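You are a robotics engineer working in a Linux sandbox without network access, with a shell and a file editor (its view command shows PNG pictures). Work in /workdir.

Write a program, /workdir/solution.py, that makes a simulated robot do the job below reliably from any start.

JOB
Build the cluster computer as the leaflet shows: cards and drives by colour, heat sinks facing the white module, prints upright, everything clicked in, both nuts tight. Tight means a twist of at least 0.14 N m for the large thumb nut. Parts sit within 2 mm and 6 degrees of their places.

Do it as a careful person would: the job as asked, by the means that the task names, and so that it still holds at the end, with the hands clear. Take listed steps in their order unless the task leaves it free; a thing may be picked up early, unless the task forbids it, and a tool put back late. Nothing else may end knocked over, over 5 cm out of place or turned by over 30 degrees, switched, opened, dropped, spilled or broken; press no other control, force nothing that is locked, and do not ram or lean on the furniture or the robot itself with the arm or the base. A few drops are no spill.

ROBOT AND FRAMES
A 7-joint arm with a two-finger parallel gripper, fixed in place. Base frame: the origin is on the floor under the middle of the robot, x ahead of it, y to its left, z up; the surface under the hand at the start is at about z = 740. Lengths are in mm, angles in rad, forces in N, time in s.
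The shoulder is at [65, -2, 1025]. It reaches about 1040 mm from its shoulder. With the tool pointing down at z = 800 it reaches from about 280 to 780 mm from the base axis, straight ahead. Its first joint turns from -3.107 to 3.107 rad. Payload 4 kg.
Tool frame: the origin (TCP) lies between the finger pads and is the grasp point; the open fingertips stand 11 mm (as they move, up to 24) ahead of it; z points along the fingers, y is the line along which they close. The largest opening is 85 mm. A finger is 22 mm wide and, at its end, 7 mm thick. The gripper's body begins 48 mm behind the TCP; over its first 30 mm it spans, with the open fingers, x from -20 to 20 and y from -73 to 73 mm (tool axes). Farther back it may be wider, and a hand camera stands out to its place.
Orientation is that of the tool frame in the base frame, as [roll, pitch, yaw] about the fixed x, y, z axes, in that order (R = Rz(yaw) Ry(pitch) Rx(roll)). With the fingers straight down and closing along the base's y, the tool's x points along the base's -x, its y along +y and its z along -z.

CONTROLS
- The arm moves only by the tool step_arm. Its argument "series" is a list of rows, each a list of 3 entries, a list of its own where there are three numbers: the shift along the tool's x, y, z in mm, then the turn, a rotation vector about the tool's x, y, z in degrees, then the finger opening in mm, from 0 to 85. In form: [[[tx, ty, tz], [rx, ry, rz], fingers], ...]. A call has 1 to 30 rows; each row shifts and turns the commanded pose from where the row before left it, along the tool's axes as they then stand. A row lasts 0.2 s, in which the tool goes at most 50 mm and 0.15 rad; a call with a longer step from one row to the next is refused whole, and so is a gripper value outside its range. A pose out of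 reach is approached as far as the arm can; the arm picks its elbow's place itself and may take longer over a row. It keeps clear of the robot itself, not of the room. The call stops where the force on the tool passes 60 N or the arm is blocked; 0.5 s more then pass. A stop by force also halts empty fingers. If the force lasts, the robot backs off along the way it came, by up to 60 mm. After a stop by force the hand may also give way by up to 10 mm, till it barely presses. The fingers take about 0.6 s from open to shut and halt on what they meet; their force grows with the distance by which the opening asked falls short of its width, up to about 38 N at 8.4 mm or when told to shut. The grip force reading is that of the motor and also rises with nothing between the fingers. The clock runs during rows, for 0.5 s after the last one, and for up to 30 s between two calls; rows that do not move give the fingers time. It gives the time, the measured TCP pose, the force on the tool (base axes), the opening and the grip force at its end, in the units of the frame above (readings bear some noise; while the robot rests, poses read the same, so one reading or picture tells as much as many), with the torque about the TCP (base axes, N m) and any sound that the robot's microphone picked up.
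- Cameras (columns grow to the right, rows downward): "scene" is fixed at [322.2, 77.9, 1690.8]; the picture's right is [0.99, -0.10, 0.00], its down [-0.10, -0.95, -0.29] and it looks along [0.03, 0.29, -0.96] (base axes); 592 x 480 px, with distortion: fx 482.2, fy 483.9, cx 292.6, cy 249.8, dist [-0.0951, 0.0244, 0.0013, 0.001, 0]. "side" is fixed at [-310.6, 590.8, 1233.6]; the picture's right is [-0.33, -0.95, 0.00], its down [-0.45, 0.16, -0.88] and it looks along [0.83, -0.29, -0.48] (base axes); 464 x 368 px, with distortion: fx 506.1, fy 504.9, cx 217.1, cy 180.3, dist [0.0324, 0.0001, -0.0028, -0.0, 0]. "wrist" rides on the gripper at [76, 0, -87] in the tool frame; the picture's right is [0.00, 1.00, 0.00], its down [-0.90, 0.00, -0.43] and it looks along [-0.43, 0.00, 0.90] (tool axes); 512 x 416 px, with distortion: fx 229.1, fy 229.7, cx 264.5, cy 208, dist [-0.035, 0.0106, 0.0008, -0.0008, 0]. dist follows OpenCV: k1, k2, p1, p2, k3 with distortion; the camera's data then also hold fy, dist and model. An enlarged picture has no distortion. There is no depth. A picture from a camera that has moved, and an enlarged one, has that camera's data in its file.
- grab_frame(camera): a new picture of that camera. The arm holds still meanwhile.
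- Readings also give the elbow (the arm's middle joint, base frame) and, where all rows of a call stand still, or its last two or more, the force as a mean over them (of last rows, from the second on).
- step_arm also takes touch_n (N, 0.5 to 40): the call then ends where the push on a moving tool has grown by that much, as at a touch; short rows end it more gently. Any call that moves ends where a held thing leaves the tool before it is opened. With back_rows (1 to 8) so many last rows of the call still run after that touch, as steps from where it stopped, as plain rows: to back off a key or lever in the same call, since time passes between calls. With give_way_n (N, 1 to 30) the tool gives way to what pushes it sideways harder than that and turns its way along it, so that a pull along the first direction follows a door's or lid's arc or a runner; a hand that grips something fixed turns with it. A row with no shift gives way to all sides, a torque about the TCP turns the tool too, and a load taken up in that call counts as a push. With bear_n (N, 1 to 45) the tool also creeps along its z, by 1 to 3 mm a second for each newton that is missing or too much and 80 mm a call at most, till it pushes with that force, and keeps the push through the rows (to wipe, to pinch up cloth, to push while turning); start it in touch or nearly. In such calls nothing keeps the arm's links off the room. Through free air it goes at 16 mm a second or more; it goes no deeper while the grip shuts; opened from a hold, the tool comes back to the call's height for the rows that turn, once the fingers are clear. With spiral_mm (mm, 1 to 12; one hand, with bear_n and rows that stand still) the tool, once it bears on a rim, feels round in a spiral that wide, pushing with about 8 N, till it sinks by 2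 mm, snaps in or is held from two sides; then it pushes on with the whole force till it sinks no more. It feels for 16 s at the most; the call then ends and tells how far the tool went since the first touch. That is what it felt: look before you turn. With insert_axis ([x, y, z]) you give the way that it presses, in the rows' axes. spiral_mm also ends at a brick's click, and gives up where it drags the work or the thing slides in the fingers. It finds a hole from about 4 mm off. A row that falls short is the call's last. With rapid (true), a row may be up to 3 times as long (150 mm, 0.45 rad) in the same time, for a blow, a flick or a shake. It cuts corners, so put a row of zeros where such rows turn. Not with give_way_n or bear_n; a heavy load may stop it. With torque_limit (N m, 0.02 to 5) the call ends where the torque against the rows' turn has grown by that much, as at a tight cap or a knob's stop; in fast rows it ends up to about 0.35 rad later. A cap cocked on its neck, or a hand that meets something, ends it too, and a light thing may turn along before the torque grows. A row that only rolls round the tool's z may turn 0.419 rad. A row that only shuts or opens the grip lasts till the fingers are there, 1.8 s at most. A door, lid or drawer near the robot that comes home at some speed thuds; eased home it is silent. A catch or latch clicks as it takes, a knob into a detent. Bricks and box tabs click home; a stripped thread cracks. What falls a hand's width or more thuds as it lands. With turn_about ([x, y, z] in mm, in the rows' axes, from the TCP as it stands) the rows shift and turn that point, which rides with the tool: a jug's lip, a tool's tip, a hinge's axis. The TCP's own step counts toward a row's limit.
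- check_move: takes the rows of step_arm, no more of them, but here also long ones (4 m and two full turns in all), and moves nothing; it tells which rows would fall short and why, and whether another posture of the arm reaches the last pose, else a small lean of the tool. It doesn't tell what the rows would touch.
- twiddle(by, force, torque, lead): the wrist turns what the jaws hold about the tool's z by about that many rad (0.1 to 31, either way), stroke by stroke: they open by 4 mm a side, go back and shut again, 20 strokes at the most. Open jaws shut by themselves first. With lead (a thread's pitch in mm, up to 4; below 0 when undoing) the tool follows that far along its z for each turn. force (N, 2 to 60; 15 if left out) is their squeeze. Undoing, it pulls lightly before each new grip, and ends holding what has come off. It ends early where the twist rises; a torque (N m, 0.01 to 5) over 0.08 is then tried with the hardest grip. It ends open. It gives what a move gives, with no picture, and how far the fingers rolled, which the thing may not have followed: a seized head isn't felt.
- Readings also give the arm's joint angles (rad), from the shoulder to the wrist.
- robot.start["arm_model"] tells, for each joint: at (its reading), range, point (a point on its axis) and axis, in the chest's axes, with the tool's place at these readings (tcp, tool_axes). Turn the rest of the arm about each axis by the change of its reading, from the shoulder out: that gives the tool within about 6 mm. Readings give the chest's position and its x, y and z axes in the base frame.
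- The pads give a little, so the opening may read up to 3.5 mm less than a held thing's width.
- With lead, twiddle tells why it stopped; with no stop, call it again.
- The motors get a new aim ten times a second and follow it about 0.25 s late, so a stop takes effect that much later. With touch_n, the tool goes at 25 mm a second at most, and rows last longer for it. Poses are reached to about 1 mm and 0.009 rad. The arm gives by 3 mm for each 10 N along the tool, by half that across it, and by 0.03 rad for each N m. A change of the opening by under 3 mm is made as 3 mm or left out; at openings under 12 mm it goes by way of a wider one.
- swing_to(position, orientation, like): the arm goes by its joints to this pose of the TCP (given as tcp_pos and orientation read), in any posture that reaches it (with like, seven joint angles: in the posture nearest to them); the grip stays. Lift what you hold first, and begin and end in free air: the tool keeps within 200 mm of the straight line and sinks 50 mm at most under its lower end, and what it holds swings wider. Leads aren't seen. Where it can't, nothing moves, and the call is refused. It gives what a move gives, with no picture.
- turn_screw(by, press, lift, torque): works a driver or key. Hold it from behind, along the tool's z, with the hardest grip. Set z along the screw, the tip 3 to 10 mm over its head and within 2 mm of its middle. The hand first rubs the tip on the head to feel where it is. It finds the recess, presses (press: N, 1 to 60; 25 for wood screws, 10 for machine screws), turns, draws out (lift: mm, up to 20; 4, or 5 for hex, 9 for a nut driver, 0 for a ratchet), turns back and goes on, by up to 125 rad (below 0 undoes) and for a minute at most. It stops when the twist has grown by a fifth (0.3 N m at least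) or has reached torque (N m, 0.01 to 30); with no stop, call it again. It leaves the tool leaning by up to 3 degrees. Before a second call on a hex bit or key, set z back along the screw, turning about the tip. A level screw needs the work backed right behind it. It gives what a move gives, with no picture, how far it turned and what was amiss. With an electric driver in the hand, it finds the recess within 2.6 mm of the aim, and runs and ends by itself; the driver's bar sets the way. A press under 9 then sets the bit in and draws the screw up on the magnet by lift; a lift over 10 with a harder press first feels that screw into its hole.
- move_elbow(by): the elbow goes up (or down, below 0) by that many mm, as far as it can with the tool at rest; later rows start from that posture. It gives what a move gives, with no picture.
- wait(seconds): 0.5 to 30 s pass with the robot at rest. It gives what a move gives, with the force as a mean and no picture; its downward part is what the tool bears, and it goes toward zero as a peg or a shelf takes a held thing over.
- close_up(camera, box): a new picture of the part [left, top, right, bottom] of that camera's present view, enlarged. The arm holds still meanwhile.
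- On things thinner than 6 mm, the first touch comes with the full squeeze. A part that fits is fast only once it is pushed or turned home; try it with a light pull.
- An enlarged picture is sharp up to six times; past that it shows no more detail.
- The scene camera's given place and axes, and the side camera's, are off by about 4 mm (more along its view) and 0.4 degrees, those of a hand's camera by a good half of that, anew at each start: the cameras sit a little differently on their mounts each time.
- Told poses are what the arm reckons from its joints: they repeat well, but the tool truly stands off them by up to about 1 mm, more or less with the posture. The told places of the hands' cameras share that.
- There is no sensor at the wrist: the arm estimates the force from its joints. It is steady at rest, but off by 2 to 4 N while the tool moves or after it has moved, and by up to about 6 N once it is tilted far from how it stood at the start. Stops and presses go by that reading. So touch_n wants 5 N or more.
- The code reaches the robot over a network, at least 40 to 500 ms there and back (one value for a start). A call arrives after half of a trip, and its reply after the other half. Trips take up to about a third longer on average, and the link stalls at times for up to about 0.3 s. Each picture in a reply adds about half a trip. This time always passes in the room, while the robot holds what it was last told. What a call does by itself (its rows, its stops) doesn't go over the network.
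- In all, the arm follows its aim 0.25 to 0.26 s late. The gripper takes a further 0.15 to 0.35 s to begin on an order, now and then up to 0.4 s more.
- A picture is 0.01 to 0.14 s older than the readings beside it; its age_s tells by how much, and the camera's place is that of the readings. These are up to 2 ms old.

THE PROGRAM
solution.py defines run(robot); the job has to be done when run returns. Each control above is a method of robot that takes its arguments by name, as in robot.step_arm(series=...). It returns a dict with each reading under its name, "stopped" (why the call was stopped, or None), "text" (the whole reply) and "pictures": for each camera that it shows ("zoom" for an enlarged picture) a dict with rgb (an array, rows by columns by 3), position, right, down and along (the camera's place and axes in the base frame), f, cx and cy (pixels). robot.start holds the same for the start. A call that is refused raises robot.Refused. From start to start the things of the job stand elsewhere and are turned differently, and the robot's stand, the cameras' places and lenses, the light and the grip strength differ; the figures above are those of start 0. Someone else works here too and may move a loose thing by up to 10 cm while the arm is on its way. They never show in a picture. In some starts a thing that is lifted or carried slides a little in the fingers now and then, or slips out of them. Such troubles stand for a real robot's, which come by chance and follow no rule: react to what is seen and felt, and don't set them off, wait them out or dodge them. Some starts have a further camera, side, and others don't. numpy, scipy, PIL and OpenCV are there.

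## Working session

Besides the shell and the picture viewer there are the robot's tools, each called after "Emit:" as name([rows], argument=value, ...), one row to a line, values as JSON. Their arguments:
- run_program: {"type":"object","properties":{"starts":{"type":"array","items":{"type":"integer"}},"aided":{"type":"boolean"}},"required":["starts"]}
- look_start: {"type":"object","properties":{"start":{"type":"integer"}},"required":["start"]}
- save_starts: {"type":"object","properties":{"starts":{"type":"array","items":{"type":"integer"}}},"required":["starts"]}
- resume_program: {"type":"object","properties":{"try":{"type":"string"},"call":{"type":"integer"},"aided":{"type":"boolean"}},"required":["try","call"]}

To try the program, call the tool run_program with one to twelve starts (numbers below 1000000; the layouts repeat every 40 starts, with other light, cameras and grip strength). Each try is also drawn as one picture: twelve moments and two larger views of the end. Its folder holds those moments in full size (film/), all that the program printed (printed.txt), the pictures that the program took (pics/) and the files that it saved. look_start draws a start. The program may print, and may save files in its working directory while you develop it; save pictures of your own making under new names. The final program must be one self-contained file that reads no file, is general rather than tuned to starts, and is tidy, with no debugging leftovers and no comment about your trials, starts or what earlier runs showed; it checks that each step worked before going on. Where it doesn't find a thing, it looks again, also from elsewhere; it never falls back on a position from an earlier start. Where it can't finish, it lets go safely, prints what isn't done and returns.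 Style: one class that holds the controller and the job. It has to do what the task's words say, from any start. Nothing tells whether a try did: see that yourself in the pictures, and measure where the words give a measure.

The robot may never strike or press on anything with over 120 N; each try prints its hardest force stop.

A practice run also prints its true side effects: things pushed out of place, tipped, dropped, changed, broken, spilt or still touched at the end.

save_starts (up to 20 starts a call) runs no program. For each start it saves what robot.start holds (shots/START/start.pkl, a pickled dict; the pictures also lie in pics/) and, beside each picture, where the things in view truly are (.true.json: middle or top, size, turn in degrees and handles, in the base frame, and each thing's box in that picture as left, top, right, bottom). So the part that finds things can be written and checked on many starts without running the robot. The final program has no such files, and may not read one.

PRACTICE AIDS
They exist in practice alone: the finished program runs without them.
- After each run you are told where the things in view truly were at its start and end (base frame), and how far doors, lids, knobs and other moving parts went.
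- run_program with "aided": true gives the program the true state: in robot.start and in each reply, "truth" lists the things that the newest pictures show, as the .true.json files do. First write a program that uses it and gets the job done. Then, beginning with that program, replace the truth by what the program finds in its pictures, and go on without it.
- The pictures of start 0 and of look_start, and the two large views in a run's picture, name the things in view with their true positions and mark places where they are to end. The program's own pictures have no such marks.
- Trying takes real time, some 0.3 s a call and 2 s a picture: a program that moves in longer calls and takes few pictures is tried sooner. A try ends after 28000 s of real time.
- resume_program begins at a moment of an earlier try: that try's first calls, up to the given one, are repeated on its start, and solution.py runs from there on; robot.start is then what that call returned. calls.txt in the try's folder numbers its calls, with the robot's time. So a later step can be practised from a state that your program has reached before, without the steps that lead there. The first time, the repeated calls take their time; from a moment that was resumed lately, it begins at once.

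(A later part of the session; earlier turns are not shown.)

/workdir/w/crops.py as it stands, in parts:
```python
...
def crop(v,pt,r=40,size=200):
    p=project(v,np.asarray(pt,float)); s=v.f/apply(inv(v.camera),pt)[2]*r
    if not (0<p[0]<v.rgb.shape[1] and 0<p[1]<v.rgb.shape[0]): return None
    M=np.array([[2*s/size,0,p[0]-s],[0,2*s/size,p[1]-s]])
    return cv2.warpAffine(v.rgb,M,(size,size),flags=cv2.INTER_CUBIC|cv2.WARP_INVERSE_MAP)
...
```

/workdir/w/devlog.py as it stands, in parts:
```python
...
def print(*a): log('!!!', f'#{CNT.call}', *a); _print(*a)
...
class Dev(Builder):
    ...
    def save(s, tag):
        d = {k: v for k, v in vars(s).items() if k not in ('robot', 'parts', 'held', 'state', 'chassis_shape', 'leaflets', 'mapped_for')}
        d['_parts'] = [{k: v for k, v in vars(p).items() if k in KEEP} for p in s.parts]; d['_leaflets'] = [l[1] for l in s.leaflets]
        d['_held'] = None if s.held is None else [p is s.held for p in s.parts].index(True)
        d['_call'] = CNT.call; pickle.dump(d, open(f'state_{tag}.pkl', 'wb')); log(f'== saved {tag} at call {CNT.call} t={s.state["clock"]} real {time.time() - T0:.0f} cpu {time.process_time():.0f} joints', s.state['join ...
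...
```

Emit:
run_program(starts=[8006,8029,8030,8036,8010,8033,8022,8024,8025,8026,8027,8032], aided=false)

```text
start 8006: the program ran to its end; ended at 965 s after 509 calls; force stops 0; side effects: none; picture: runs/039_start8006/film.png
truly, at the start (base frame, mm): cluster chassis middle [269.0, 439.0, 789.0], turned -46.0 degrees; cream card guide middle [183.0, 644.0, 760.0], turned -54.0 degrees; cream card guide middle [231.0, 696.0, 760.0], turned 140.0 degrees; cooling fan middle [504.0, 456.0, 765.0], turned -114.0 degrees; silver pillar middle [304.0, 614.0, 785.0], turned -77.0 degrees; silver pillar middle [314.0, 572.0, 785.0], turned -77.0 degrees; black top plate middle [271.0, 231.0, 754.0], turned -40.0 degrees; green backplane middle [93.0, 428.0, 758.0], turned 128.0 degrees; orange power module middle [362.0, 260.0, 754.0], turned -21.0 degrees; white network module middle [421.0, 246.0, 754.0], turned -148.0 degrees; red compute card middle [127.0, 557.0, 782.0], turned -38.0 degrees; red flash drive middle [436.0, 346.0, 763.0], turned -38.0 degrees; yellow compute card middle [80.0, 594.0, 782.0], turned -38.0 degrees; yellow flash drive middle [487.0, 307.0, 763.0], turned -38.0 degrees; green compute card middle [151.0, 539.0, 782.0], turned -38.0 degrees; green flash drive middle [411.0, 366.0, 763.0], turned -38.0 degrees
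truly, at the end (base frame, mm): cluster chassis middle [269.0, 438.0, 789.0], turned -46.0 degrees; cream card guide middle [287.0, 455.0, 769.0], turned -46.0 degrees; cream card guide middle [236.0, 406.0, 769.0], turned 134.0 degrees; cooling fan middle [301.0, 469.0, 774.0], turned 134.0 degrees; silver pillar middle [324.0, 366.0, 786.0], turned -69.0 degrees; silver pillar middle [198.0, 495.0, 786.0], turned -65.0 degrees; black top plate middle [262.0, 430.0, 825.0], turned -46.0 degrees; green backplane middle [262.0, 431.0, 761.0], turned -46.0 degrees; orange power module middle [215.0, 479.0, 771.0], turned -46.0 degrees; white network module middle [308.0, 383.0, 771.0], turned -46.0 degrees; red compute card middle [236.0, 457.0, 798.0], turned -46.0 degrees; red flash drive middle [235.0, 459.0, 846.0], turned -46.0 degrees; yellow compute card middle [254.0, 439.0, 798.0], turned -46.0 degrees; yellow flash drive middle [253.0, 440.0, 846.0], turned -46.0 degrees; green compute card middle [272.0, 420.0, 798.0], turned -46.0 degrees; green flash drive middle [271.0, 421.0, 846.0], turned -46.0 degrees
The cluster computer is built.

start 8029: the program ran to its end; ended at 884 s after 480 calls; force stops 0; side effects: none; picture: runs/039_start8029/film.png
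truly, at the start (base frame, mm): cluster chassis middle [487.0, 22.0, 789.0], turned -88.0 degrees; cream card guide middle [653.0, 266.0, 760.0], turned 175.0 degrees; cream card guide middle [562.0, 241.0, 760.0], turned 80.0 degrees; cooling fan middle [616.0, -150.0, 765.0], turned -150.0 degrees; silver pillar middle [605.0, 123.0, 785.0], turned -101.0 degrees; silver pillar middle [597.0, 79.0, 785.0], turned -101.0 degrees; black top plate middle [320.0, -119.0, 754.0], turned -79.0 degrees; green backplane middle [306.0, 110.0, 758.0], turned -68.0 degrees; orange power module middle [429.0, -150.0, 754.0], turned -170.0 degrees; white network module middle [422.0, -215.0, 754.0], turned -71.0 degrees; red compute card middle [460.0, 232.0, 782.0], turned -88.0 degrees; red flash drive middle [532.0, -157.0, 763.0], turned -87.0 degrees; yellow compute card middle [458.0, 292.0, 782.0], turned -88.0 degrees; yellow flash drive middle [535.0, -221.0, 763.0], turned -87.0 degrees; green compute card middle [461.0, 202.0, 782.0], turned -88.0 degrees; green flash drive middle [531.0, -125.0, 763.0], turned -87.0 degrees
truly, at the end (base frame, mm): cluster chassis middle [485.0, 22.0, 789.0], turned -87.0 degrees; cream card guide middle [440.0, 20.0, 769.0], turned 93.0 degrees; cream card guide middle [510.0, 24.0, 769.0], turned -87.0 degrees; cooling fan middle [530.0, 24.0, 774.0], turned -87.0 degrees; silver pillar middle [470.0, 111.0, 786.0], turned -106.0 degrees; silver pillar middle [479.0, -68.0, 786.0], turned -143.0 degrees; black top plate middle [475.0, 22.0, 825.0], turned -87.0 degrees; green backplane middle [475.0, 22.0, 761.0], turned -87.0 degrees; orange power module middle [471.0, 88.0, 772.0], turned -87.0 degrees; white network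 module middle [478.0, -45.0, 771.0], turned -87.0 degrees; red compute card middle [473.0, 59.0, 798.0], turned -87.0 degrees; red flash drive middle [473.0, 61.0, 846.0], turned -86.0 degrees; yellow compute card middle [474.0, 33.0, 798.0], turned -87.0 degrees; yellow flash drive middle [474.0, 35.0, 846.0], turned -89.0 degrees; green compute card middle [476.0, 7.0, 798.0], turned -87.0 degrees; green flash drive middle [476.0, 8.0, 846.0], turned -88.0 degrees
The cluster computer is built.

start 8030: the program ran to its end; ended at 1049 s after 541 calls; force stops 0; side effects: none; picture: runs/039_start8030/film.png
truly, at the start (base frame, mm): cluster chassis middle [470.0, 68.0, 789.0], turned -90.0 degrees; cream card guide middle [504.0, 305.0, 760.0], turned -107.0 degrees; cream card guide middle [605.0, 267.0, 760.0], turned 60.0 degrees; cooling fan middle [331.0, 76.0, 765.0], turned -2.0 degrees; silver pillar middle [624.0, 139.0, 785.0], turned -109.0 degrees; silver pillar middle [609.0, 97.0, 785.0], turned -109.0 degrees; black top plate middle [322.0, -72.0, 754.0], turned -92.0 degrees; green backplane middle [336.0, 261.0, 758.0], turned -91.0 degrees; orange power module middle [560.0, -97.0, 754.0], turned 93.0 degrees; white network module middle [384.0, -131.0, 754.0], turned -10.0 degrees; red compute card middle [423.0, 265.0, 782.0], turned -98.0 degrees; red flash drive middle [500.0, -116.0, 763.0], turned -90.0 degrees; yellow compute card middle [431.0, 324.0, 782.0], turned -98.0 degrees; yellow flash drive middle [500.0, -180.0, 763.0], turned -90.0 degrees; green compute card middle [419.0, 235.0, 782.0], turned -98.0 degrees; green flash drive middle [500.0, -84.0, 763.0], turned -90.0 degrees
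truly, at the end (base frame, mm): cluster chassis middle [469.0, 68.0, 789.0], turned -90.0 degrees; cream card guide middle [494.0, 68.0, 769.0], turned -90.0 degrees; cream card guide middle [424.0, 68.0, 769.0], turned 90.0 degrees; cooling fan middle [515.0, 68.0, 774.0], turned -90.0 degrees; silver pillar middle [459.0, -22.0, 786.0], turned -142.0 degrees; silver pillar middle [458.0, 158.0, 786.0], turned -114.0 degrees; black top plate middle [459.0, 68.0, 825.0], turned -90.0 degrees; green backplane middle [459.0, 68.0, 761.0], turned -90.0 degrees; orange power module middle [458.0, 135.0, 772.0], turned -90.0 degrees; white network module middle [460.0, 1.0, 771.0], turned -90.0 degrees; red compute card middle [459.0, 105.0, 798.0], turned -90.0 degrees; red flash drive middle [459.0, 106.0, 846.0], turned -89.0 degrees; yellow compute card middle [459.0, 79.0, 798.0], turned -90.0 degrees; yellow flash drive middle [459.0, 80.0, 846.0], turned -91.0 degrees; green compute card middle [459.0, 53.0, 798.0], turned -90.0 degrees; green flash drive middle [459.0, 55.0, 846.0], turned -90.0 degrees
backplane: it slipped out of the fingers
The cluster computer is built.

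start 8036: the program ran to its end; ended at 1070 s after 497 calls; force stops 0; side effects: none; picture: runs/039_start8036/film.png
truly, at the start (base frame, mm): cluster chassis middle [464.0, 61.0, 789.0], turned -86.0 degrees; cream card guide middle [537.0, 283.0, 760.0], turned 103.0 degrees; cream card guide middle [692.0, 311.0, 760.0], turned 12.0 degrees; cooling fan middle [648.0, -157.0, 765.0], turned -78.0 degrees; silver pillar middle [595.0, 135.0, 785.0], turned -96.0 degrees; silver pillar middle [590.0, 92.0, 785.0], turned -96.0 degrees; black top plate middle [322.0, -51.0, 754.0], turned -94.0 degrees; green backplane middle [339.0, 193.0, 758.0], turned -91.0 degrees; orange power module middle [444.0, -106.0, 754.0], turned -40.0 degrees; white network module middle [353.0, -190.0, 754.0], turned -42.0 degrees; red compute card middle [438.0, 278.0, 782.0], turned -81.0 degrees; red flash drive middle [564.0, -118.0, 763.0], turned -90.0 degrees; yellow compute card middle [429.0, 337.0, 782.0], turned -81.0 degrees; yellow flash drive middle [564.0, -182.0, 763.0], turned -90.0 degrees; green compute card middle [443.0, 248.0, 782.0], turned -81.0 degrees; green flash drive middle [564.0, -86.0, 763.0], turned -90.0 degrees
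truly, at the end (base frame, mm): cluster chassis middle [464.0, 60.0, 789.0], turned -85.0 degrees; cream card guide middle [489.0, 63.0, 769.0], turned -85.0 degrees; cream card guide middle [419.0, 57.0, 769.0], turned 95.0 degrees; cooling fan middle [510.0, 64.0, 774.0], turned -85.0 degrees; silver pillar middle [462.0, -30.0, 786.0], turned -122.0 degrees; silver pillar middle [446.0, 149.0, 786.0], turned -93.0 degrees; black top plate middle [454.0, 60.0, 825.0], turned -85.0 degrees; green backplane middle [454.0, 60.0, 761.0], turned -85.0 degrees; orange power module middle [448.0, 126.0, 772.0], turned -85.0 degrees; white network module middle [459.0, -7.0, 771.0], turned -85.0 degrees; red compute card middle [451.0, 97.0, 798.0], turned -85.0 degrees; red flash drive middle [451.0, 99.0, 846.0], turned -85.0 degrees; yellow compute card middle [453.0, 71.0, 798.0], turned -85.0 degrees; yellow flash drive middle [453.0, 73.0, 846.0], turned -86.0 degrees; green compute card middle [455.0, 45.0, 798.0], turned -85.0 degrees; green flash drive middle [455.0, 46.0, 846.0], turned -86.0 degrees
The cluster computer is built.

start 8010: the program ran to its end; ended at 973 s after 519 calls; force stops 0; side effects: none; picture: runs/039_start8010/film.png
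truly, at the start (base frame, mm): cluster chassis middle [378.0, 342.0, 789.0], turned -47.0 degrees; cream card guide middle [370.0, 555.0, 760.0], turned -54.0 degrees; cream card guide middle [131.0, 405.0, 760.0], turned 39.0 degrees; cooling fan middle [606.0, 310.0, 765.0], turned -99.0 degrees; silver pillar middle [463.0, 451.0, 785.0], turned -42.0 degrees; silver pillar middle [496.0, 421.0, 785.0], turned -42.0 degrees; black top plate middle [380.0, 165.0, 754.0], turned -45.0 degrees; green backplane middle [235.0, 289.0, 757.0], turned 110.0 degrees; orange power module middle [484.0, 217.0, 754.0], turned 130.0 degrees; white network module middle [542.0, 136.0, 754.0], turned 50.0 degrees; red compute card middle [286.0, 496.0, 782.0], turned -42.0 degrees; red flash drive middle [542.0, 236.0, 763.0], turned -45.0 degrees; yellow compute card middle [241.0, 536.0, 782.0], turned -42.0 degrees; yellow flash drive middle [587.0, 191.0, 763.0], turned -45.0 degrees; green compute card middle [308.0, 476.0, 782.0], turned -42.0 degrees; green flash drive middle [519.0, 259.0, 763.0], turned -45.0 degrees
truly, at the end (base frame, mm): cluster chassis middle [376.0, 341.0, 789.0], turned -47.0 degrees; cream card guide middle [395.0, 358.0, 769.0], turned -48.0 degrees; cream card guide middle [343.0, 310.0, 769.0], turned 133.0 degrees; cooling fan middle [410.0, 372.0, 774.0], turned -47.0 degrees; silver pillar middle [430.0, 268.0, 786.0], turned -53.0 degrees; silver pillar middle [308.0, 400.0, 786.0], turned -28.0 degrees; black top plate middle [368.0, 334.0, 825.0], turned -48.0 degrees; green backplane middle [369.0, 334.0, 761.0], turned -47.0 degrees; orange power module middle [323.0, 383.0, 772.0], turned -48.0 degrees; white network module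 middle [414.0, 285.0, 772.0], turned -47.0 degrees; red compute card middle [344.0, 362.0, 798.0], turned -47.0 degrees; red flash drive middle [343.0, 363.0, 846.0], turned -47.0 degrees; yellow compute card middle [362.0, 342.0, 798.0], turned -47.0 degrees; yellow flash drive middle [361.0, 344.0, 846.0], turned -48.0 degrees; green compute card middle [379.0, 323.0, 798.0], turned -47.0 degrees; green flash drive middle [378.0, 325.0, 846.0], turned -48.0 degrees
white module: it is not where it was seen
The cluster computer is built.

start 8033: the program ran to its end; ended at 1169 s after 520 calls; force stops 0; side effects: none; picture: runs/039_start8033/film.png
truly, at the start (base frame, mm): cluster chassis middle [365.0, 439.0, 789.0], turned -45.0 degrees; cream card guide middle [472.0, 615.0, 760.0], turned 133.0 degrees; cream card guide middle [254.0, 668.0, 760.0], turned 137.0 degrees; cooling fan middle [602.0, 402.0, 765.0], turned 110.0 degrees; silver pillar middle [387.0, 609.0, 785.0], turned -64.0 degrees; silver pillar middle [406.0, 569.0, 785.0], turned -64.0 degrees; black top plate middle [322.0, 259.0, 754.0], turned -49.0 degrees; green backplane middle [100.0, 506.0, 755.0], turned 133.0 degrees; orange power module middle [426.0, 259.0, 754.0], turned -34.0 degrees; white network module middle [473.0, 304.0, 754.0], turned -156.0 degrees; red compute card middle [195.0, 555.0, 782.0], turned -67.0 degrees; red flash drive middle [529.0, 368.0, 763.0], turned -45.0 degrees; yellow compute card middle [172.0, 610.0, 782.0], turned -67.0 degrees; yellow flash drive middle [575.0, 323.0, 763.0], turned -45.0 degrees; green compute card middle [207.0, 527.0, 782.0], turned -67.0 degrees; green flash drive middle [507.0, 391.0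, 763.0], turned -45.0 degrees
truly, at the end (base frame, mm): cluster chassis middle [364.0, 438.0, 789.0], turned -45.0 degrees; cream card guide middle [382.0, 456.0, 769.0], turned -45.0 degrees; cream card guide middle [332.0, 407.0, 769.0], turned 135.0 degrees; cooling fan middle [396.0, 471.0, 774.0], turned 135.0 degrees; silver pillar middle [293.0, 495.0, 786.0], turned -49.0 degrees; silver pillar middle [421.0, 367.0, 786.0], turned -79.0 degrees; black top plate middle [357.0, 431.0, 825.0], turned -45.0 degrees; green backplane middle [357.0, 431.0, 761.0], turned -45.0 degrees; orange power module middle [310.0, 479.0, 771.0], turned -45.0 degrees; white network module middle [404.0, 384.0, 771.0], turned -45.0 degrees; red compute card middle [330.0, 458.0, 798.0], turned -45.0 degrees; red flash drive middle [329.0, 459.0, 846.0], turned -45.0 degrees; yellow compute card middle [349.0, 439.0, 798.0], turned -45.0 degrees; yellow flash drive middle [348.0, 441.0, 846.0], turned -46.0 degrees; green compute card middle [367.0, 420.0, 798.0], turned -46.0 degrees; green flash drive middle [366.0, 422.0, 846.0], turned -45.0 degrees
orange module: it is not where it was seen
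The cluster computer is built.

start 8022: the program ran to its end; ended at 743 s after 401 calls; force stops 0; side effects: none; picture: runs/039_start8022/film.png
truly, at the start (base frame, mm): cluster chassis middle [470.0, -32.0, 789.0], turned -90.0 degrees; cream card guide middle [637.0, 178.0, 760.0], turned 82.0 degrees; cream card guide middle [580.0, 216.0, 760.0], turned 66.0 degrees; cooling fan middle [627.0, -278.0, 765.0], turned -65.0 degrees; silver pillar middle [596.0, 59.0, 785.0], turned -92.0 degrees; silver pillar middle [595.0, 15.0, 785.0], turned -92.0 degrees; black top plate middle [327.0, -116.0, 754.0], turned -82.0 degrees; green backplane middle [351.0, 177.0, 756.0], turned -116.0 degrees; orange power module middle [421.0, -174.0, 754.0], turned -89.0 degrees; white network module middle [413.0, -227.0, 754.0], turned 54.0 degrees; red compute card middle [480.0, 161.0, 782.0], turned -109.0 degrees; red flash drive middle [541.0, -197.0, 763.0], turned -94.0 degrees; yellow compute card middle [499.0, 218.0, 782.0], turned -109.0 degrees; yellow flash drive middle [537.0, -261.0, 763.0], turned -94.0 degrees; green compute card middle [470.0, 133.0, 782.0], turned -109.0 degrees; green flash drive middle [543.0, -165.0, 763.0], turned -94.0 degrees
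truly, at the end (base frame, mm): cluster chassis middle [464.0, -32.0, 789.0], turned -91.0 degrees; cream card guide middle [419.0, -30.0, 769.0], turned 89.0 degrees; cream card guide middle [489.0, -32.0, 769.0], turned -91.0 degrees; cooling fan middle [510.0, -33.0, 774.0], turned -91.0 degrees; silver pillar middle [456.0, 58.0, 786.0], turned -94.0 degrees; silver pillar middle [452.0, -121.0, 786.0], turned -123.0 degrees; black top plate middle [327.0, -117.0, 754.0], turned -83.0 degrees; green backplane middle [454.0, -32.0, 761.0], turned -91.0 degrees; orange power module middle [455.0, 35.0, 771.0], turned -91.0 degrees; white network module middle [453.0, -99.0, 771.0], turned -91.0 degrees; red compute card middle [455.0, 5.0, 798.0], turned -91.0 degrees; red flash drive middle [541.0, -197.0, 763.0], turned -94.0 degrees; yellow compute card middle [454.0, -20.0, 798.0], turned -91.0 degrees; yellow flash drive middle [537.0, -261.0, 763.0], turned -94.0 degrees; green compute card middle [454.0, -45.0, 798.0], turned -91.0 degrees; green flash drive middle [543.0, -165.0, 763.0], turned -94.0 degrees
yellow card: it would not go into its seat
plate: it would not go into its seat
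plate: it would not go into its seat
plate: it would not go into its seat
plate: it would not go into its seat
plate: it would not go into its seat
plate: it would not go into its seat
Stopping: the plate could not be built in.
Not built in: plate, nut, nut, blue drive, green drive, yellow drive, red drive.

start 8024: the program ran to its end; ended at 928 s after 516 calls; force stops 0; side effects: none; picture: runs/039_start8024/film.png
truly, at the start (base frame, mm): cluster chassis middle [348.0, 463.0, 789.0], turned -45.0 degrees; cream card guide middle [232.0, 658.0, 760.0], turned -50.0 degrees; cream card guide middle [323.0, 689.0, 760.0], turned 108.0 degrees; cooling fan middle [486.0, 539.0, 765.0], turned -108.0 degrees; silver pillar middle [383.0, 580.0, 785.0], turned -53.0 degrees; silver pillar middle [410.0, 545.0, 785.0], turned -53.0 degrees; black top plate middle [368.0, 246.0, 754.0], turned -49.0 degrees; green backplane middle [183.0, 408.0, 758.0], turned -80.0 degrees; orange power module middle [420.0, 335.0, 754.0], turned -60.0 degrees; white network module middle [495.0, 224.0, 754.0], turned -36.0 degrees; red compute card middle [189.0, 590.0, 782.0], turned -50.0 degrees; red flash drive middle [505.0, 374.0, 763.0], turned -60.0 degrees; yellow compute card middle [150.0, 636.0, 782.0], turned -50.0 degrees; yellow flash drive middle [537.0, 319.0, 763.0], turned -60.0 degrees; green compute card middle [208.0, 567.0, 782.0], turned -50.0 degrees; green flash drive middle [489.0, 402.0, 763.0], turned -60.0 degrees
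truly, at the end (base frame, mm): cluster chassis middle [348.0, 463.0, 789.0], turned -45.0 degrees; cream card guide middle [316.0, 431.0, 769.0], turned 135.0 degrees; cream card guide middle [366.0, 481.0, 769.0], turned -45.0 degrees; cooling fan middle [380.0, 496.0, 774.0], turned -45.0 degrees; silver pillar middle [405.0, 393.0, 786.0], turned -68.0 degrees; silver pillar middle [278.0, 519.0, 786.0], turned -37.0 degrees; black top plate middle [342.0, 456.0, 825.0], turned -45.0 degrees; green backplane middle [341.0, 456.0, 761.0], turned -45.0 degrees; orange power module middle [294.0, 503.0, 771.0], turned -45.0 degrees; white network module middle [389.0, 409.0, 771.0], turned -45.0 degrees; red compute card middle [315.0, 482.0, 798.0], turned -45.0 degrees; red flash drive middle [314.0, 483.0, 846.0], turned -45.0 degrees; yellow compute card middle [333.0, 464.0, 798.0], turned -45.0 degrees; yellow flash drive middle [332.0, 465.0, 846.0], turned -44.0 degrees; green compute card middle [352.0, 446.0, 798.0], turned -45.0 degrees; green flash drive middle [351.0, 447.0, 846.0], turned -45.0 degrees
white module: it is not where it was seen
The cluster computer is built.

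start 8025: the program ran to its end; ended at 1152 s after 547 calls; force stops 0; side effects: none; picture: runs/039_start8025/film.png
truly, at the start (base frame, mm): cluster chassis middle [355.0, 471.0, 789.0], turned -40.0 degrees; cream card guide middle [259.0, 656.0, 760.0], turned -46.0 degrees; cream card guide middle [350.0, 700.0, 760.0], turned -61.0 degrees; cooling fan middle [594.0, 421.0, 765.0], turned 133.0 degrees; silver pillar middle [395.0, 590.0, 785.0], turned -31.0 degrees; silver pillar middle [433.0, 568.0, 785.0], turned -31.0 degrees; black top plate middle [345.0, 259.0, 754.0], turned -47.0 degrees; green backplane middle [197.0, 412.0, 757.0], turned -20.0 degrees; orange power module middle [405.0, 295.0, 754.0], turned -168.0 degrees; white network module middle [578.0, 346.0, 754.0], turned -45.0 degrees; red compute card middle [206.0, 569.0, 782.0], turned -52.0 degrees; red flash drive middle [506.0, 342.0, 763.0], turned -45.0 degrees; yellow compute card middle [169.0, 616.0, 782.0], turned -52.0 degrees; yellow flash drive middle [552.0, 297.0, 763.0], turned -45.0 degrees; green compute card middle [224.0, 545.0, 782.0], turned -52.0 degrees; green flash drive middle [484.0, 365.0, 763.0], turned -45.0 degrees
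truly, at the end (base frame, mm): cluster chassis middle [355.0, 470.0, 789.0], turned -40.0 degrees; cream card guide middle [326.0, 436.0, 769.0], turned 140.0 degrees; cream card guide middle [371.0, 490.0, 769.0], turned -40.0 degrees; cooling fan middle [385.0, 506.0, 774.0], turned 140.0 degrees; silver pillar middle [417.0, 404.0, 786.0], turned -41.0 degrees; silver pillar middle [280.0, 521.0, 786.0], turned -46.0 degrees; black top plate middle [349.0, 463.0, 825.0], turned -40.0 degrees; green backplane middle [349.0, 463.0, 761.0], turned -40.0 degrees; orange power module middle [297.0, 506.0, 771.0], turned -40.0 degrees; white network module middle [400.0, 420.0, 771.0], turned -40.0 degrees; red compute card middle [320.0, 487.0, 798.0], turned -40.0 degrees; red flash drive middle [319.0, 488.0, 846.0], turned -40.0 degrees; yellow compute card middle [340.0, 470.0, 798.0], turned -40.0 degrees; yellow flash drive middle [339.0, 471.0, 846.0], turned -41.0 degrees; green compute card middle [360.0, 453.0, 798.0], turned -40.0 degrees; green flash drive middle [359.0, 454.0, 846.0], turned -40.0 degrees
pillar: it slipped out of the fingers
nut: it is not where it was seen
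The cluster computer is built.

start 8026: the program ran to its end; ended at 1936 s after 821 calls; force stops 0; side effects: none; picture: runs/039_start8026/film.png
truly, at the start (base frame, mm): cluster chassis middle [320.0, 416.0, 789.0], turned -45.0 degrees; cream card guide middle [196.0, 607.0, 760.0], turned -47.0 degrees; cream card guide middle [268.0, 652.0, 760.0], turned -66.0 degrees; cooling fan middle [436.0, 205.0, 765.0], turned 10.0 degrees; silver pillar middle [351.0, 579.0, 785.0], turned -44.0 degrees; silver pillar middle [383.0, 548.0, 785.0], turned -44.0 degrees; black top plate middle [264.0, 242.0, 754.0], turned -51.0 degrees; green backplane middle [72.0, 436.0, 758.0], turned 108.0 degrees; orange power module middle [393.0, 253.0, 754.0], turned -68.0 degrees; white network module middle [369.0, 109.0, 754.0], turned 68.0 degrees; red compute card middle [169.0, 524.0, 782.0], turned -45.0 degrees; red flash drive middle [463.0, 303.0, 763.0], turned -35.0 degrees; yellow compute card middle [126.0, 567.0, 782.0], turned -45.0 degrees; yellow flash drive middle [515.0, 266.0, 763.0], turned -35.0 degrees; green compute card middle [190.0, 503.0, 782.0], turned -45.0 degrees; green flash drive middle [437.0, 321.0, 763.0], turned -35.0 degrees
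truly, at the end (base frame, mm): cluster chassis middle [320.0, 415.0, 789.0], turned -45.0 degrees; cream card guide middle [338.0, 433.0, 769.0], turned -45.0 degrees; cream card guide middle [288.0, 383.0, 769.0], turned 135.0 degrees; cooling fan middle [353.0, 447.0, 774.0], turned 135.0 degrees; silver pillar middle [250.0, 472.0, 786.0], turned -33.0 degrees; silver pillar middle [376.0, 344.0, 786.0], turned -64.0 degrees; black top plate middle [313.0, 408.0, 825.0], turned -46.0 degrees; green backplane middle [313.0, 408.0, 761.0], turned -45.0 degrees; orange power module middle [266.0, 456.0, 771.0], turned -45.0 degrees; white network module middle [360.0, 361.0, 771.0], turned -45.0 degrees; red compute card middle [287.0, 434.0, 798.0], turned -45.0 degrees; red flash drive middle [286.0, 436.0, 846.0], turned -45.0 degrees; yellow compute card middle [305.0, 416.0, 798.0], turned -46.0 degrees; yellow flash drive middle [304.0, 417.0, 846.0], turned -46.0 degrees; green compute card middle [324.0, 398.0, 798.0], turned -45.0 degrees; green flash drive middle [323.0, 399.0, 846.0], turned -45.0 degrees
white module: it is not where it was seen
white module: the hand has no room to take it
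white module: the arm was held up on its way
white module: the hand has no room to take it
white module: the arm was held up on its way
white module: it is not where it was seen
white module: the hand has no room to take it
white module: the arm was held up on its way
The cluster computer is built.

start 8027: the program ran to its end; ended at 968 s after 517 calls; force stops 0; side effects: none; picture: runs/039_start8027/film.png
truly, at the start (base frame, mm): cluster chassis middle [341.0, 419.0, 789.0], turned -46.0 degrees; cream card guide middle [71.0, 518.0, 760.0], turned 76.0 degrees; cream card guide middle [305.0, 616.0, 760.0], turned -31.0 degrees; cooling fan middle [527.0, 440.0, 765.0], turned -28.0 degrees; silver pillar middle [385.0, 554.0, 785.0], turned -49.0 degrees; silver pillar middle [414.0, 521.0, 785.0], turned -49.0 degrees; black top plate middle [345.0, 223.0, 754.0], turned -53.0 degrees; green backplane middle [142.0, 401.0, 758.0], turned -23.0 degrees; orange power module middle [451.0, 251.0, 754.0], turned 160.0 degrees; white network module middle [510.0, 215.0, 754.0], turned -23.0 degrees; red compute card middle [186.0, 576.0, 782.0], turned -31.0 degrees; red flash drive middle [495.0, 330.0, 763.0], turned -45.0 degrees; yellow compute card middle [135.0, 607.0, 782.0], turned -31.0 degrees; yellow flash drive middle [541.0, 285.0, 763.0], turned -45.0 degrees; green compute card middle [212.0, 560.0, 782.0], turned -31.0 degrees; green flash drive middle [473.0, 352.0, 763.0], turned -45.0 degrees
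truly, at the end (base frame, mm): cluster chassis middle [341.0, 419.0, 789.0], turned -46.0 degrees; cream card guide middle [309.0, 387.0, 769.0], turned 134.0 degrees; cream card guide middle [359.0, 436.0, 769.0], turned -46.0 degrees; cooling fan middle [374.0, 451.0, 774.0], turned -46.0 degrees; silver pillar middle [397.0, 348.0, 786.0], turned -64.0 degrees; silver pillar middle [271.0, 476.0, 786.0], turned -21.0 degrees; black top plate middle [334.0, 412.0, 825.0], turned -46.0 degrees; green backplane middle [334.0, 412.0, 761.0], turned -46.0 degrees; orange power module middle [287.0, 460.0, 771.0], turned -46.0 degrees; white network module middle [381.0, 364.0, 771.0], turned -46.0 degrees; red compute card middle [308.0, 439.0, 798.0], turned -46.0 degrees; red flash drive middle [306.0, 441.0, 846.0], turned -46.0 degrees; yellow compute card middle [326.0, 420.0, 798.0], turned -46.0 degrees; yellow flash drive middle [325.0, 421.0, 846.0], turned -46.0 degrees; green compute card middle [345.0, 401.0, 798.0], turned -45.0 degrees; green flash drive middle [344.0, 403.0, 846.0], turned -46.0 degrees
The cluster computer is built.

start 8032: the program ran to its end; ended at 1155 s after 596 calls; force stops 0; side effects: none; picture: runs/039_start8032/film.png
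truly, at the start (base frame, mm): cluster chassis middle [426.0, 451.0, 789.0], turned -45.0 degrees; cream card guide middle [134.0, 512.0, 760.0], turned -46.0 degrees; cream card guide middle [349.0, 632.0, 760.0], turned -177.0 degrees; cooling fan middle [597.0, 516.0, 765.0], turned 68.0 degrees; silver pillar middle [441.0, 594.0, 785.0], turned -29.0 degrees; silver pillar middle [480.0, 573.0, 785.0], turned -29.0 degrees; black top plate middle [411.0, 240.0, 754.0], turned -34.0 degrees; green backplane middle [273.0, 436.0, 758.0], turned 130.0 degrees; orange power module middle [490.0, 278.0, 754.0], turned -105.0 degrees; white network module middle [559.0, 261.0, 754.0], turned -145.0 degrees; red compute card middle [275.0, 560.0, 782.0], turned -45.0 degrees; red flash drive middle [561.0, 349.0, 763.0], turned -34.0 degrees; yellow compute card middle [232.0, 602.0, 782.0], turned -45.0 degrees; yellow flash drive middle [614.0, 313.0, 763.0], turned -34.0 degrees; green compute card middle [296.0, 538.0, 782.0], turned -45.0 degrees; green flash drive middle [535.0, 367.0, 763.0], turned -34.0 degrees
truly, at the end (base frame, mm): cluster chassis middle [423.0, 449.0, 789.0], turned -44.0 degrees; cream card guide middle [441.0, 467.0, 769.0], turned -43.0 degrees; cream card guide middle [392.0, 417.0, 769.0], turned 136.0 degrees; cooling fan middle [456.0, 482.0, 774.0], turned 136.0 degrees; silver pillar middle [482.0, 380.0, 786.0], turned -48.0 degrees; silver pillar middle [352.0, 505.0, 786.0], turned -23.0 degrees; black top plate middle [417.0, 441.0, 825.0], turned -44.0 degrees; green backplane middle [417.0, 442.0, 761.0], turned -44.0 degrees; orange power module middle [368.0, 488.0, 771.0], turned -43.0 degrees; white network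 module middle [465.0, 396.0, 771.0], turned -44.0 degrees; red compute card middle [389.0, 468.0, 798.0], turned -43.0 degrees; red flash drive middle [388.0, 469.0, 846.0], turned -43.0 degrees; yellow compute card middle [408.0, 450.0, 798.0], turned -43.0 degrees; yellow flash drive middle [407.0, 451.0, 846.0], turned -43.0 degrees; green compute card middle [427.0, 432.0, 798.0], turned -44.0 degrees; green flash drive middle [426.0, 433.0, 846.0], turned -44.0 degrees
plate: it slipped out of the fingers
plate: it would not go into its seat
nut: it slipped out of the fingers
The cluster computer is built.
```

```bash
cd /workdir; cmp solution.py w/final_v13.py && echo same; ls runs | grep ^039; tail -40 runs/039_start8022/printed.txt; tail -80 runs/039_start8022/calls.txt | cut -c1-200
```

```text
same
039_start8006
039_start8010
039_start8022
039_start8024
039_start8025
039_start8026
039_start8027
039_start8029
039_start8030
039_start8032
039_start8033
039_start8036
yellow card: it would not go into its seat
plate: it would not go into its seat
plate: it would not go into its seat
plate: it would not go into its seat
plate: it would not go into its seat
plate: it would not go into its seat
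plate: it would not go into its seat
Stopping: the plate could not be built in.
Not built in: plate, nut, nut, blue drive, green drive, yellow drive, red drive.
322 568.5 s step_arm
323 569.6 s step_arm
324 570.0 s close_up
325 571.7 s step_arm
326 572.0 s close_up
327 574.2 s step_arm
328 574.6 s close_up
329 582.6 s step_arm
330 583.0 s close_up
331 585.0 s step_arm
332 586.2 s step_arm
333 586.6 s close_up
334 588.2 s step_arm
335 589.4 s step_arm
336 589.8 s close_up
337 592.0 s step_arm
338 592.3 s close_up
339 600.3 s step_arm
340 600.7 s close_up
341 602.7 s step_arm
342 605.0 s step_arm
343 605.4 s close_up
344 607.4 s step_arm
345 609.9 s step_arm
346 611.3 s step_arm
347 612.8 s step_arm
348 619.7 s step_arm
349 621.4 s step_arm
350 621.7 s close_up
351 626.2 s step_arm
352 626.6 s close_up
353 631.0 s step_arm
354 631.4 s close_up
355 645.8 s step_arm
356 646.2 s close_up
357 649.5 s step_arm
358 649.9 s close_up
359 652.3 s step_arm
360 653.8 s step_arm
361 656.2 s step_arm
362 656.6 s close_up
363 658.2 s step_arm
364 659.3 s step_arm
365 659.7 s close_up
366 661.9 s step_arm
367 662.3 s close_up
368 670.3 s step_arm
369 670.6 s close_up
370 672.5 s step_arm
371 673.6 s step_arm
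372 673.9 s close_up
373 675.6 s step_arm
374 676.8 s step_arm
375 677.1 s close_up
376 678.8 s step_arm
377 679.1 s close_up
378 680.8 s step_arm
379 681.1 s close_up
380 683.2 s step_arm
381 683.6 s close_up
382 701.6 s step_arm
383 702.0 s close_up
384 703.8 s step_arm
385 704.9 s step_arm
386 705.2 s close_up
387 706.9 s step_arm
388 708.0 s step_arm
389 708.4 s close_up
390 710.5 s step_arm
391 710.9 s close_up
392 728.8 s step_arm
393 729.1 s close_up
394 730.9 s step_arm
395 733.3 s step_arm
396 733.7 s close_up
397 735.7 s step_arm
398 738.3 s step_arm
399 739.8 s step_arm
400 741.4 s step_arm
401 743.2 s step_arm
```

```bash
cd /workdir; python3 -c "
from PIL import Image, ImageDraw
import glob
fs=sorted(glob.glob('runs/039_start*/film.png'))
print(Image.open(fs[0]).size)
W,H=440,450
m=Image.new('RGB',(W*4,H*3))
for i,f in enumerate(fs):
    im=Image.open(f).convert('RGB').crop((813,600,1106,900)).resize((W,H),Image.LANCZOS)
    ImageDraw.Draw(im).text((4,4),f.split('/')[1],fill=(255,255,0))
    m.paste(im,((i%4)*W,(i//4)*H))
m.save('w/end039.png')
"; cat w/mz.py; cat w/seq.py
```

```text
(1280, 1000)
from PIL import Image, ImageDraw
import glob,sys
run=sys.argv[1]
allp=sorted(glob.glob(f'runs/{run}/pics/*_zoom.png'),key=lambda f:int(f.split('/')[-1].split('_')[0]))
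calls=[l.split() for l in open(f'runs/{run}/calls.txt')]
cu=[int(c[0]) for c in calls if c[-1]=='close_up']
m=dict(zip(cu,allp))
sel=[]
for a in sys.argv[2:]:
    if '-' in a: lo,hi=map(int,a.split('-')); sel+=[c for c in cu if lo<=c<=hi]
    else: sel.append(int(a))
n=4 if len(sel)<=16 else 6; w=1600//n; h=w*13//16
W=Image.new('RGB',(n*w,((len(sel)+n-1)//n)*h))
for i,c in enumerate(sel):
    im=Image.open(m[c]).convert('RGB'); im.thumbnail((w,h))
    ImageDraw.Draw(im).text((4,4),f'{c} {m[c].split("/")[-1][:3]}',fill=(255,255,0))
    W.paste(im,((i%n)*w,(i//n)*h))
W.save('w/m.png')
import json,glob,sys
run=sys.argv[1]
allp=sorted(glob.glob(f'runs/{run}/pics/*_zoom.png'),key=lambda f:int(f.split('/')[-1].split('_')[0]))
calls=[l.split() for l in open(f'runs/{run}/calls.txt')]
cu=[int(c[0]) for c in calls if c[-1]=='close_up']
m=dict(zip(cu,allp))
tw=[int(c[0]) for c in calls if c[-1]=='twiddle'][0]
last=0
for c in calls:
    n=int(c[0])
    if tw-int(sys.argv[2])<=n<=tw-18:
        if n in m: j=json.load(open(m[n][:-4]+'.json')); print(f'  {n} pic',j['position'],j['along'])
        else: print(n,c[-1],'%.1fs'%(float(c[1])-last),end='; ')
    last=float(c[1])
print()
```

View /workdir/w/end039.png

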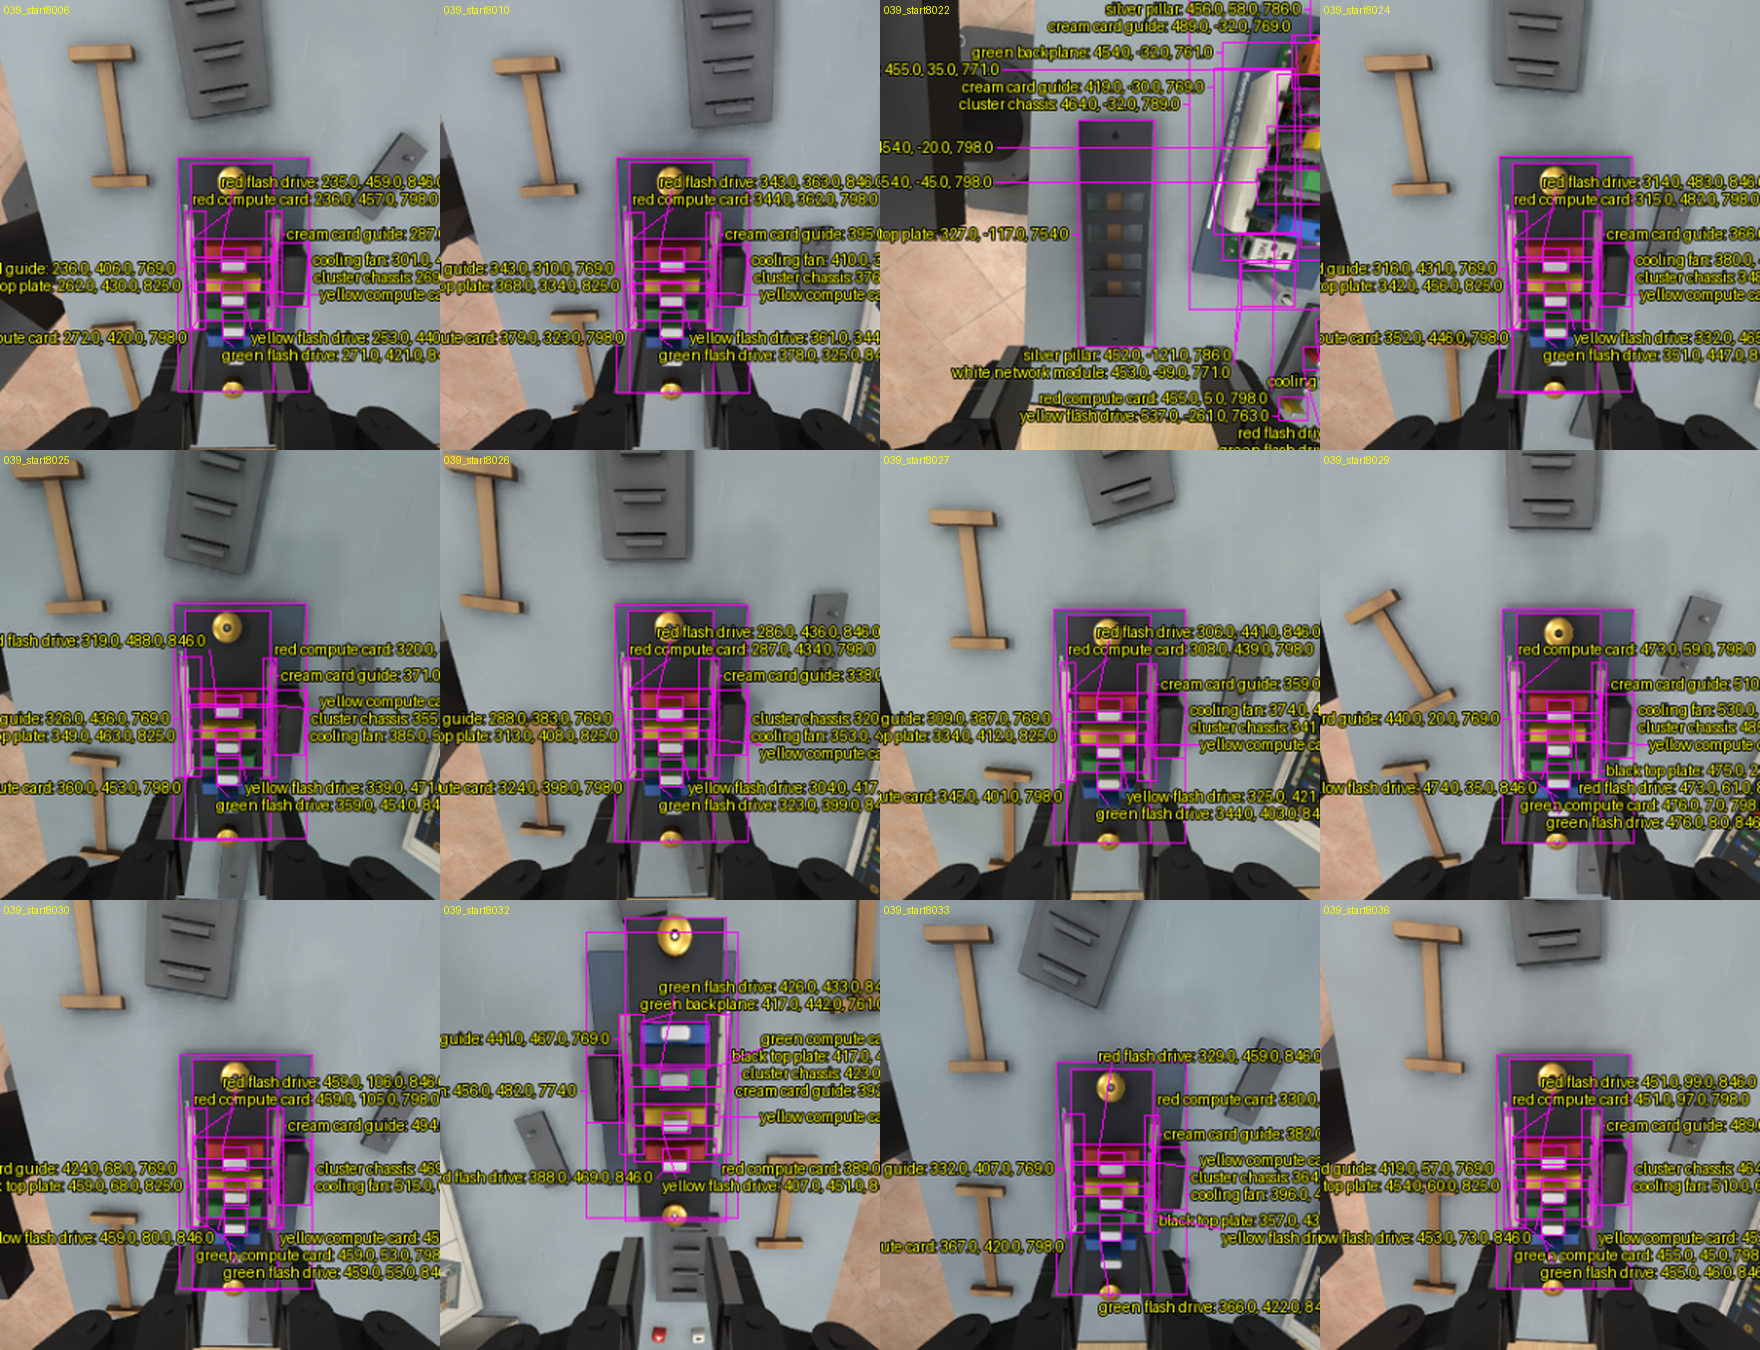

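```bash
cd /workdir; python3 w/mz.py 039_start8022 310-380
```

```text
(no output)
```

View /workdir/w/m.png

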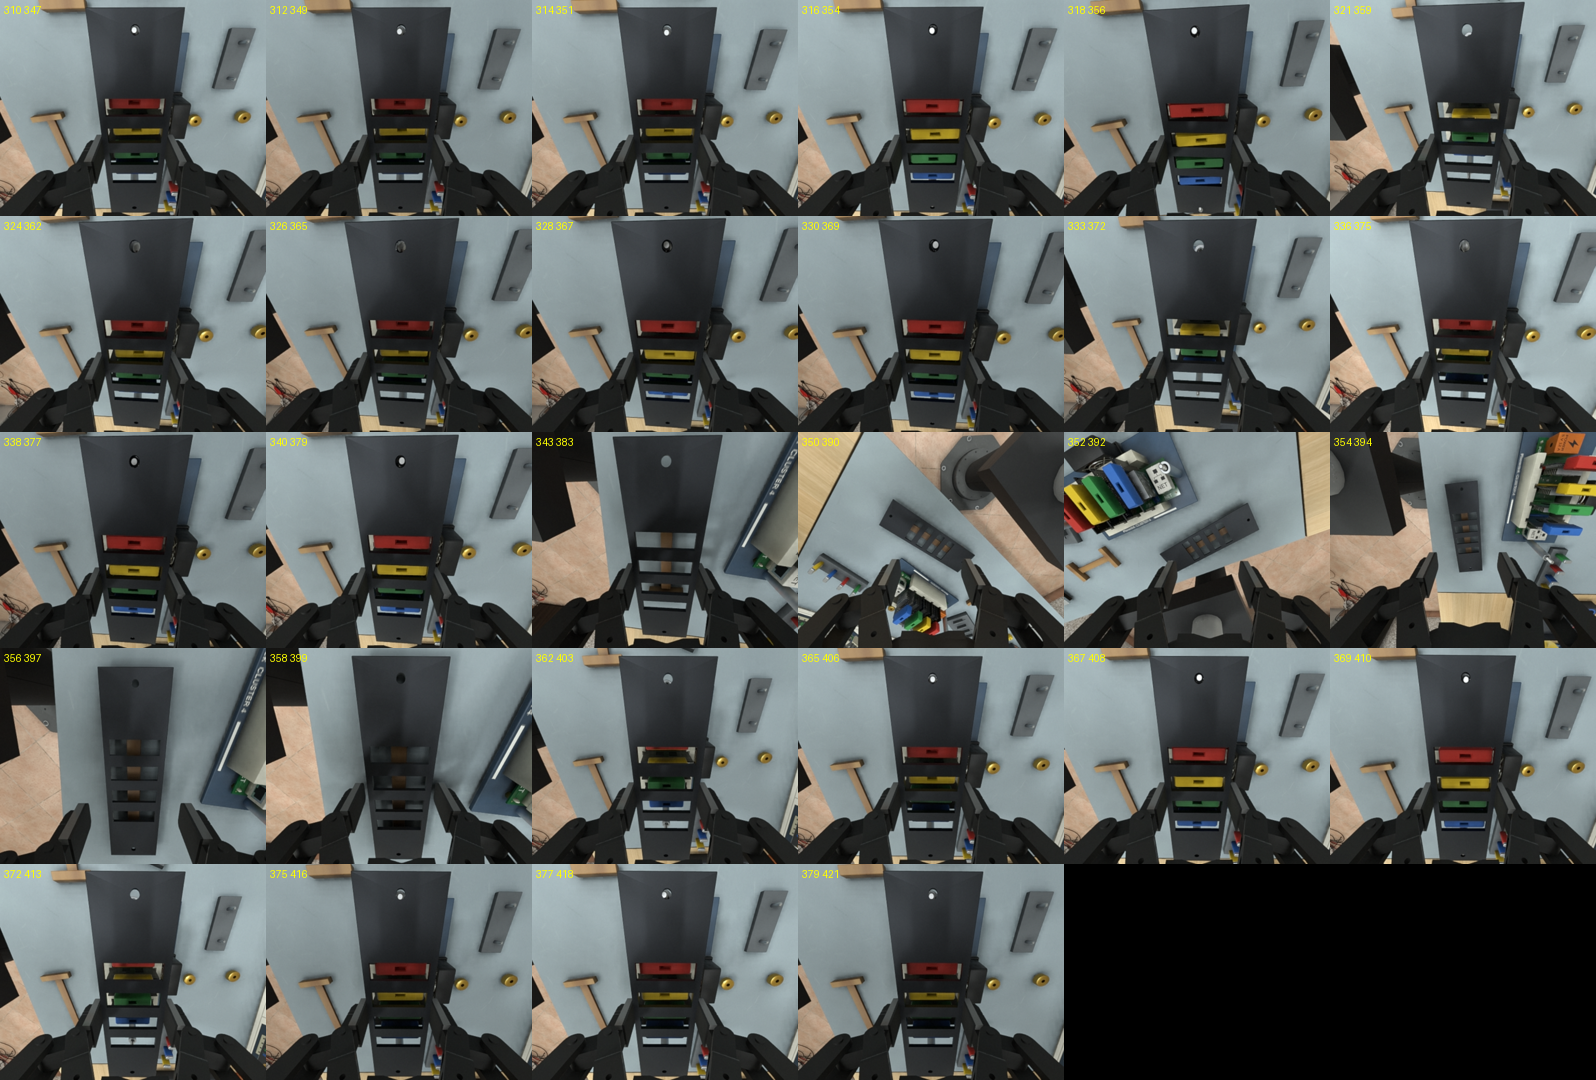

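```bash
cd /workdir; python3 - <<'E'
from PIL import Image, ImageDraw
import glob
run='039_start8022'
allp=sorted(glob.glob(f'runs/{run}/pics/*_zoom.png'),key=lambda f:int(f.split('/')[-1].split('_')[0]))
calls=[l.split() for l in open(f'runs/{run}/calls.txt')]
cu=[int(c[0]) for c in calls if c[-1]=='close_up']
m=dict(zip(cu,allp))
print([c for c in cu if 270<c<320])
sel=[318,350,352,354]
W=Image.new('RGB',(1600,1300))
for i,c in enumerate(sel):
    im=Image.open(m[c]).convert('RGB'); print(im.size); im=im.resize((800,650),Image.LANCZOS)
    ImageDraw.Draw(im).text((4,4),str(c),fill=(255,255,0))
    W.paste(im,((i%2)*800,(i//2)*650))
W.save('w/m2.png')
E
python3 w/mz.py 039_start8022 255-310; ls runs/039_start8022
```

```text
[271, 274, 276, 279, 281, 284, 288, 291, 293, 296, 298, 301, 305, 308, 310, 312, 314, 316, 318]
(512, 416)
(512, 416)
(512, 416)
(512, 416)
calls.txt
film
film.png
pics
printed.txt
solution.py
```

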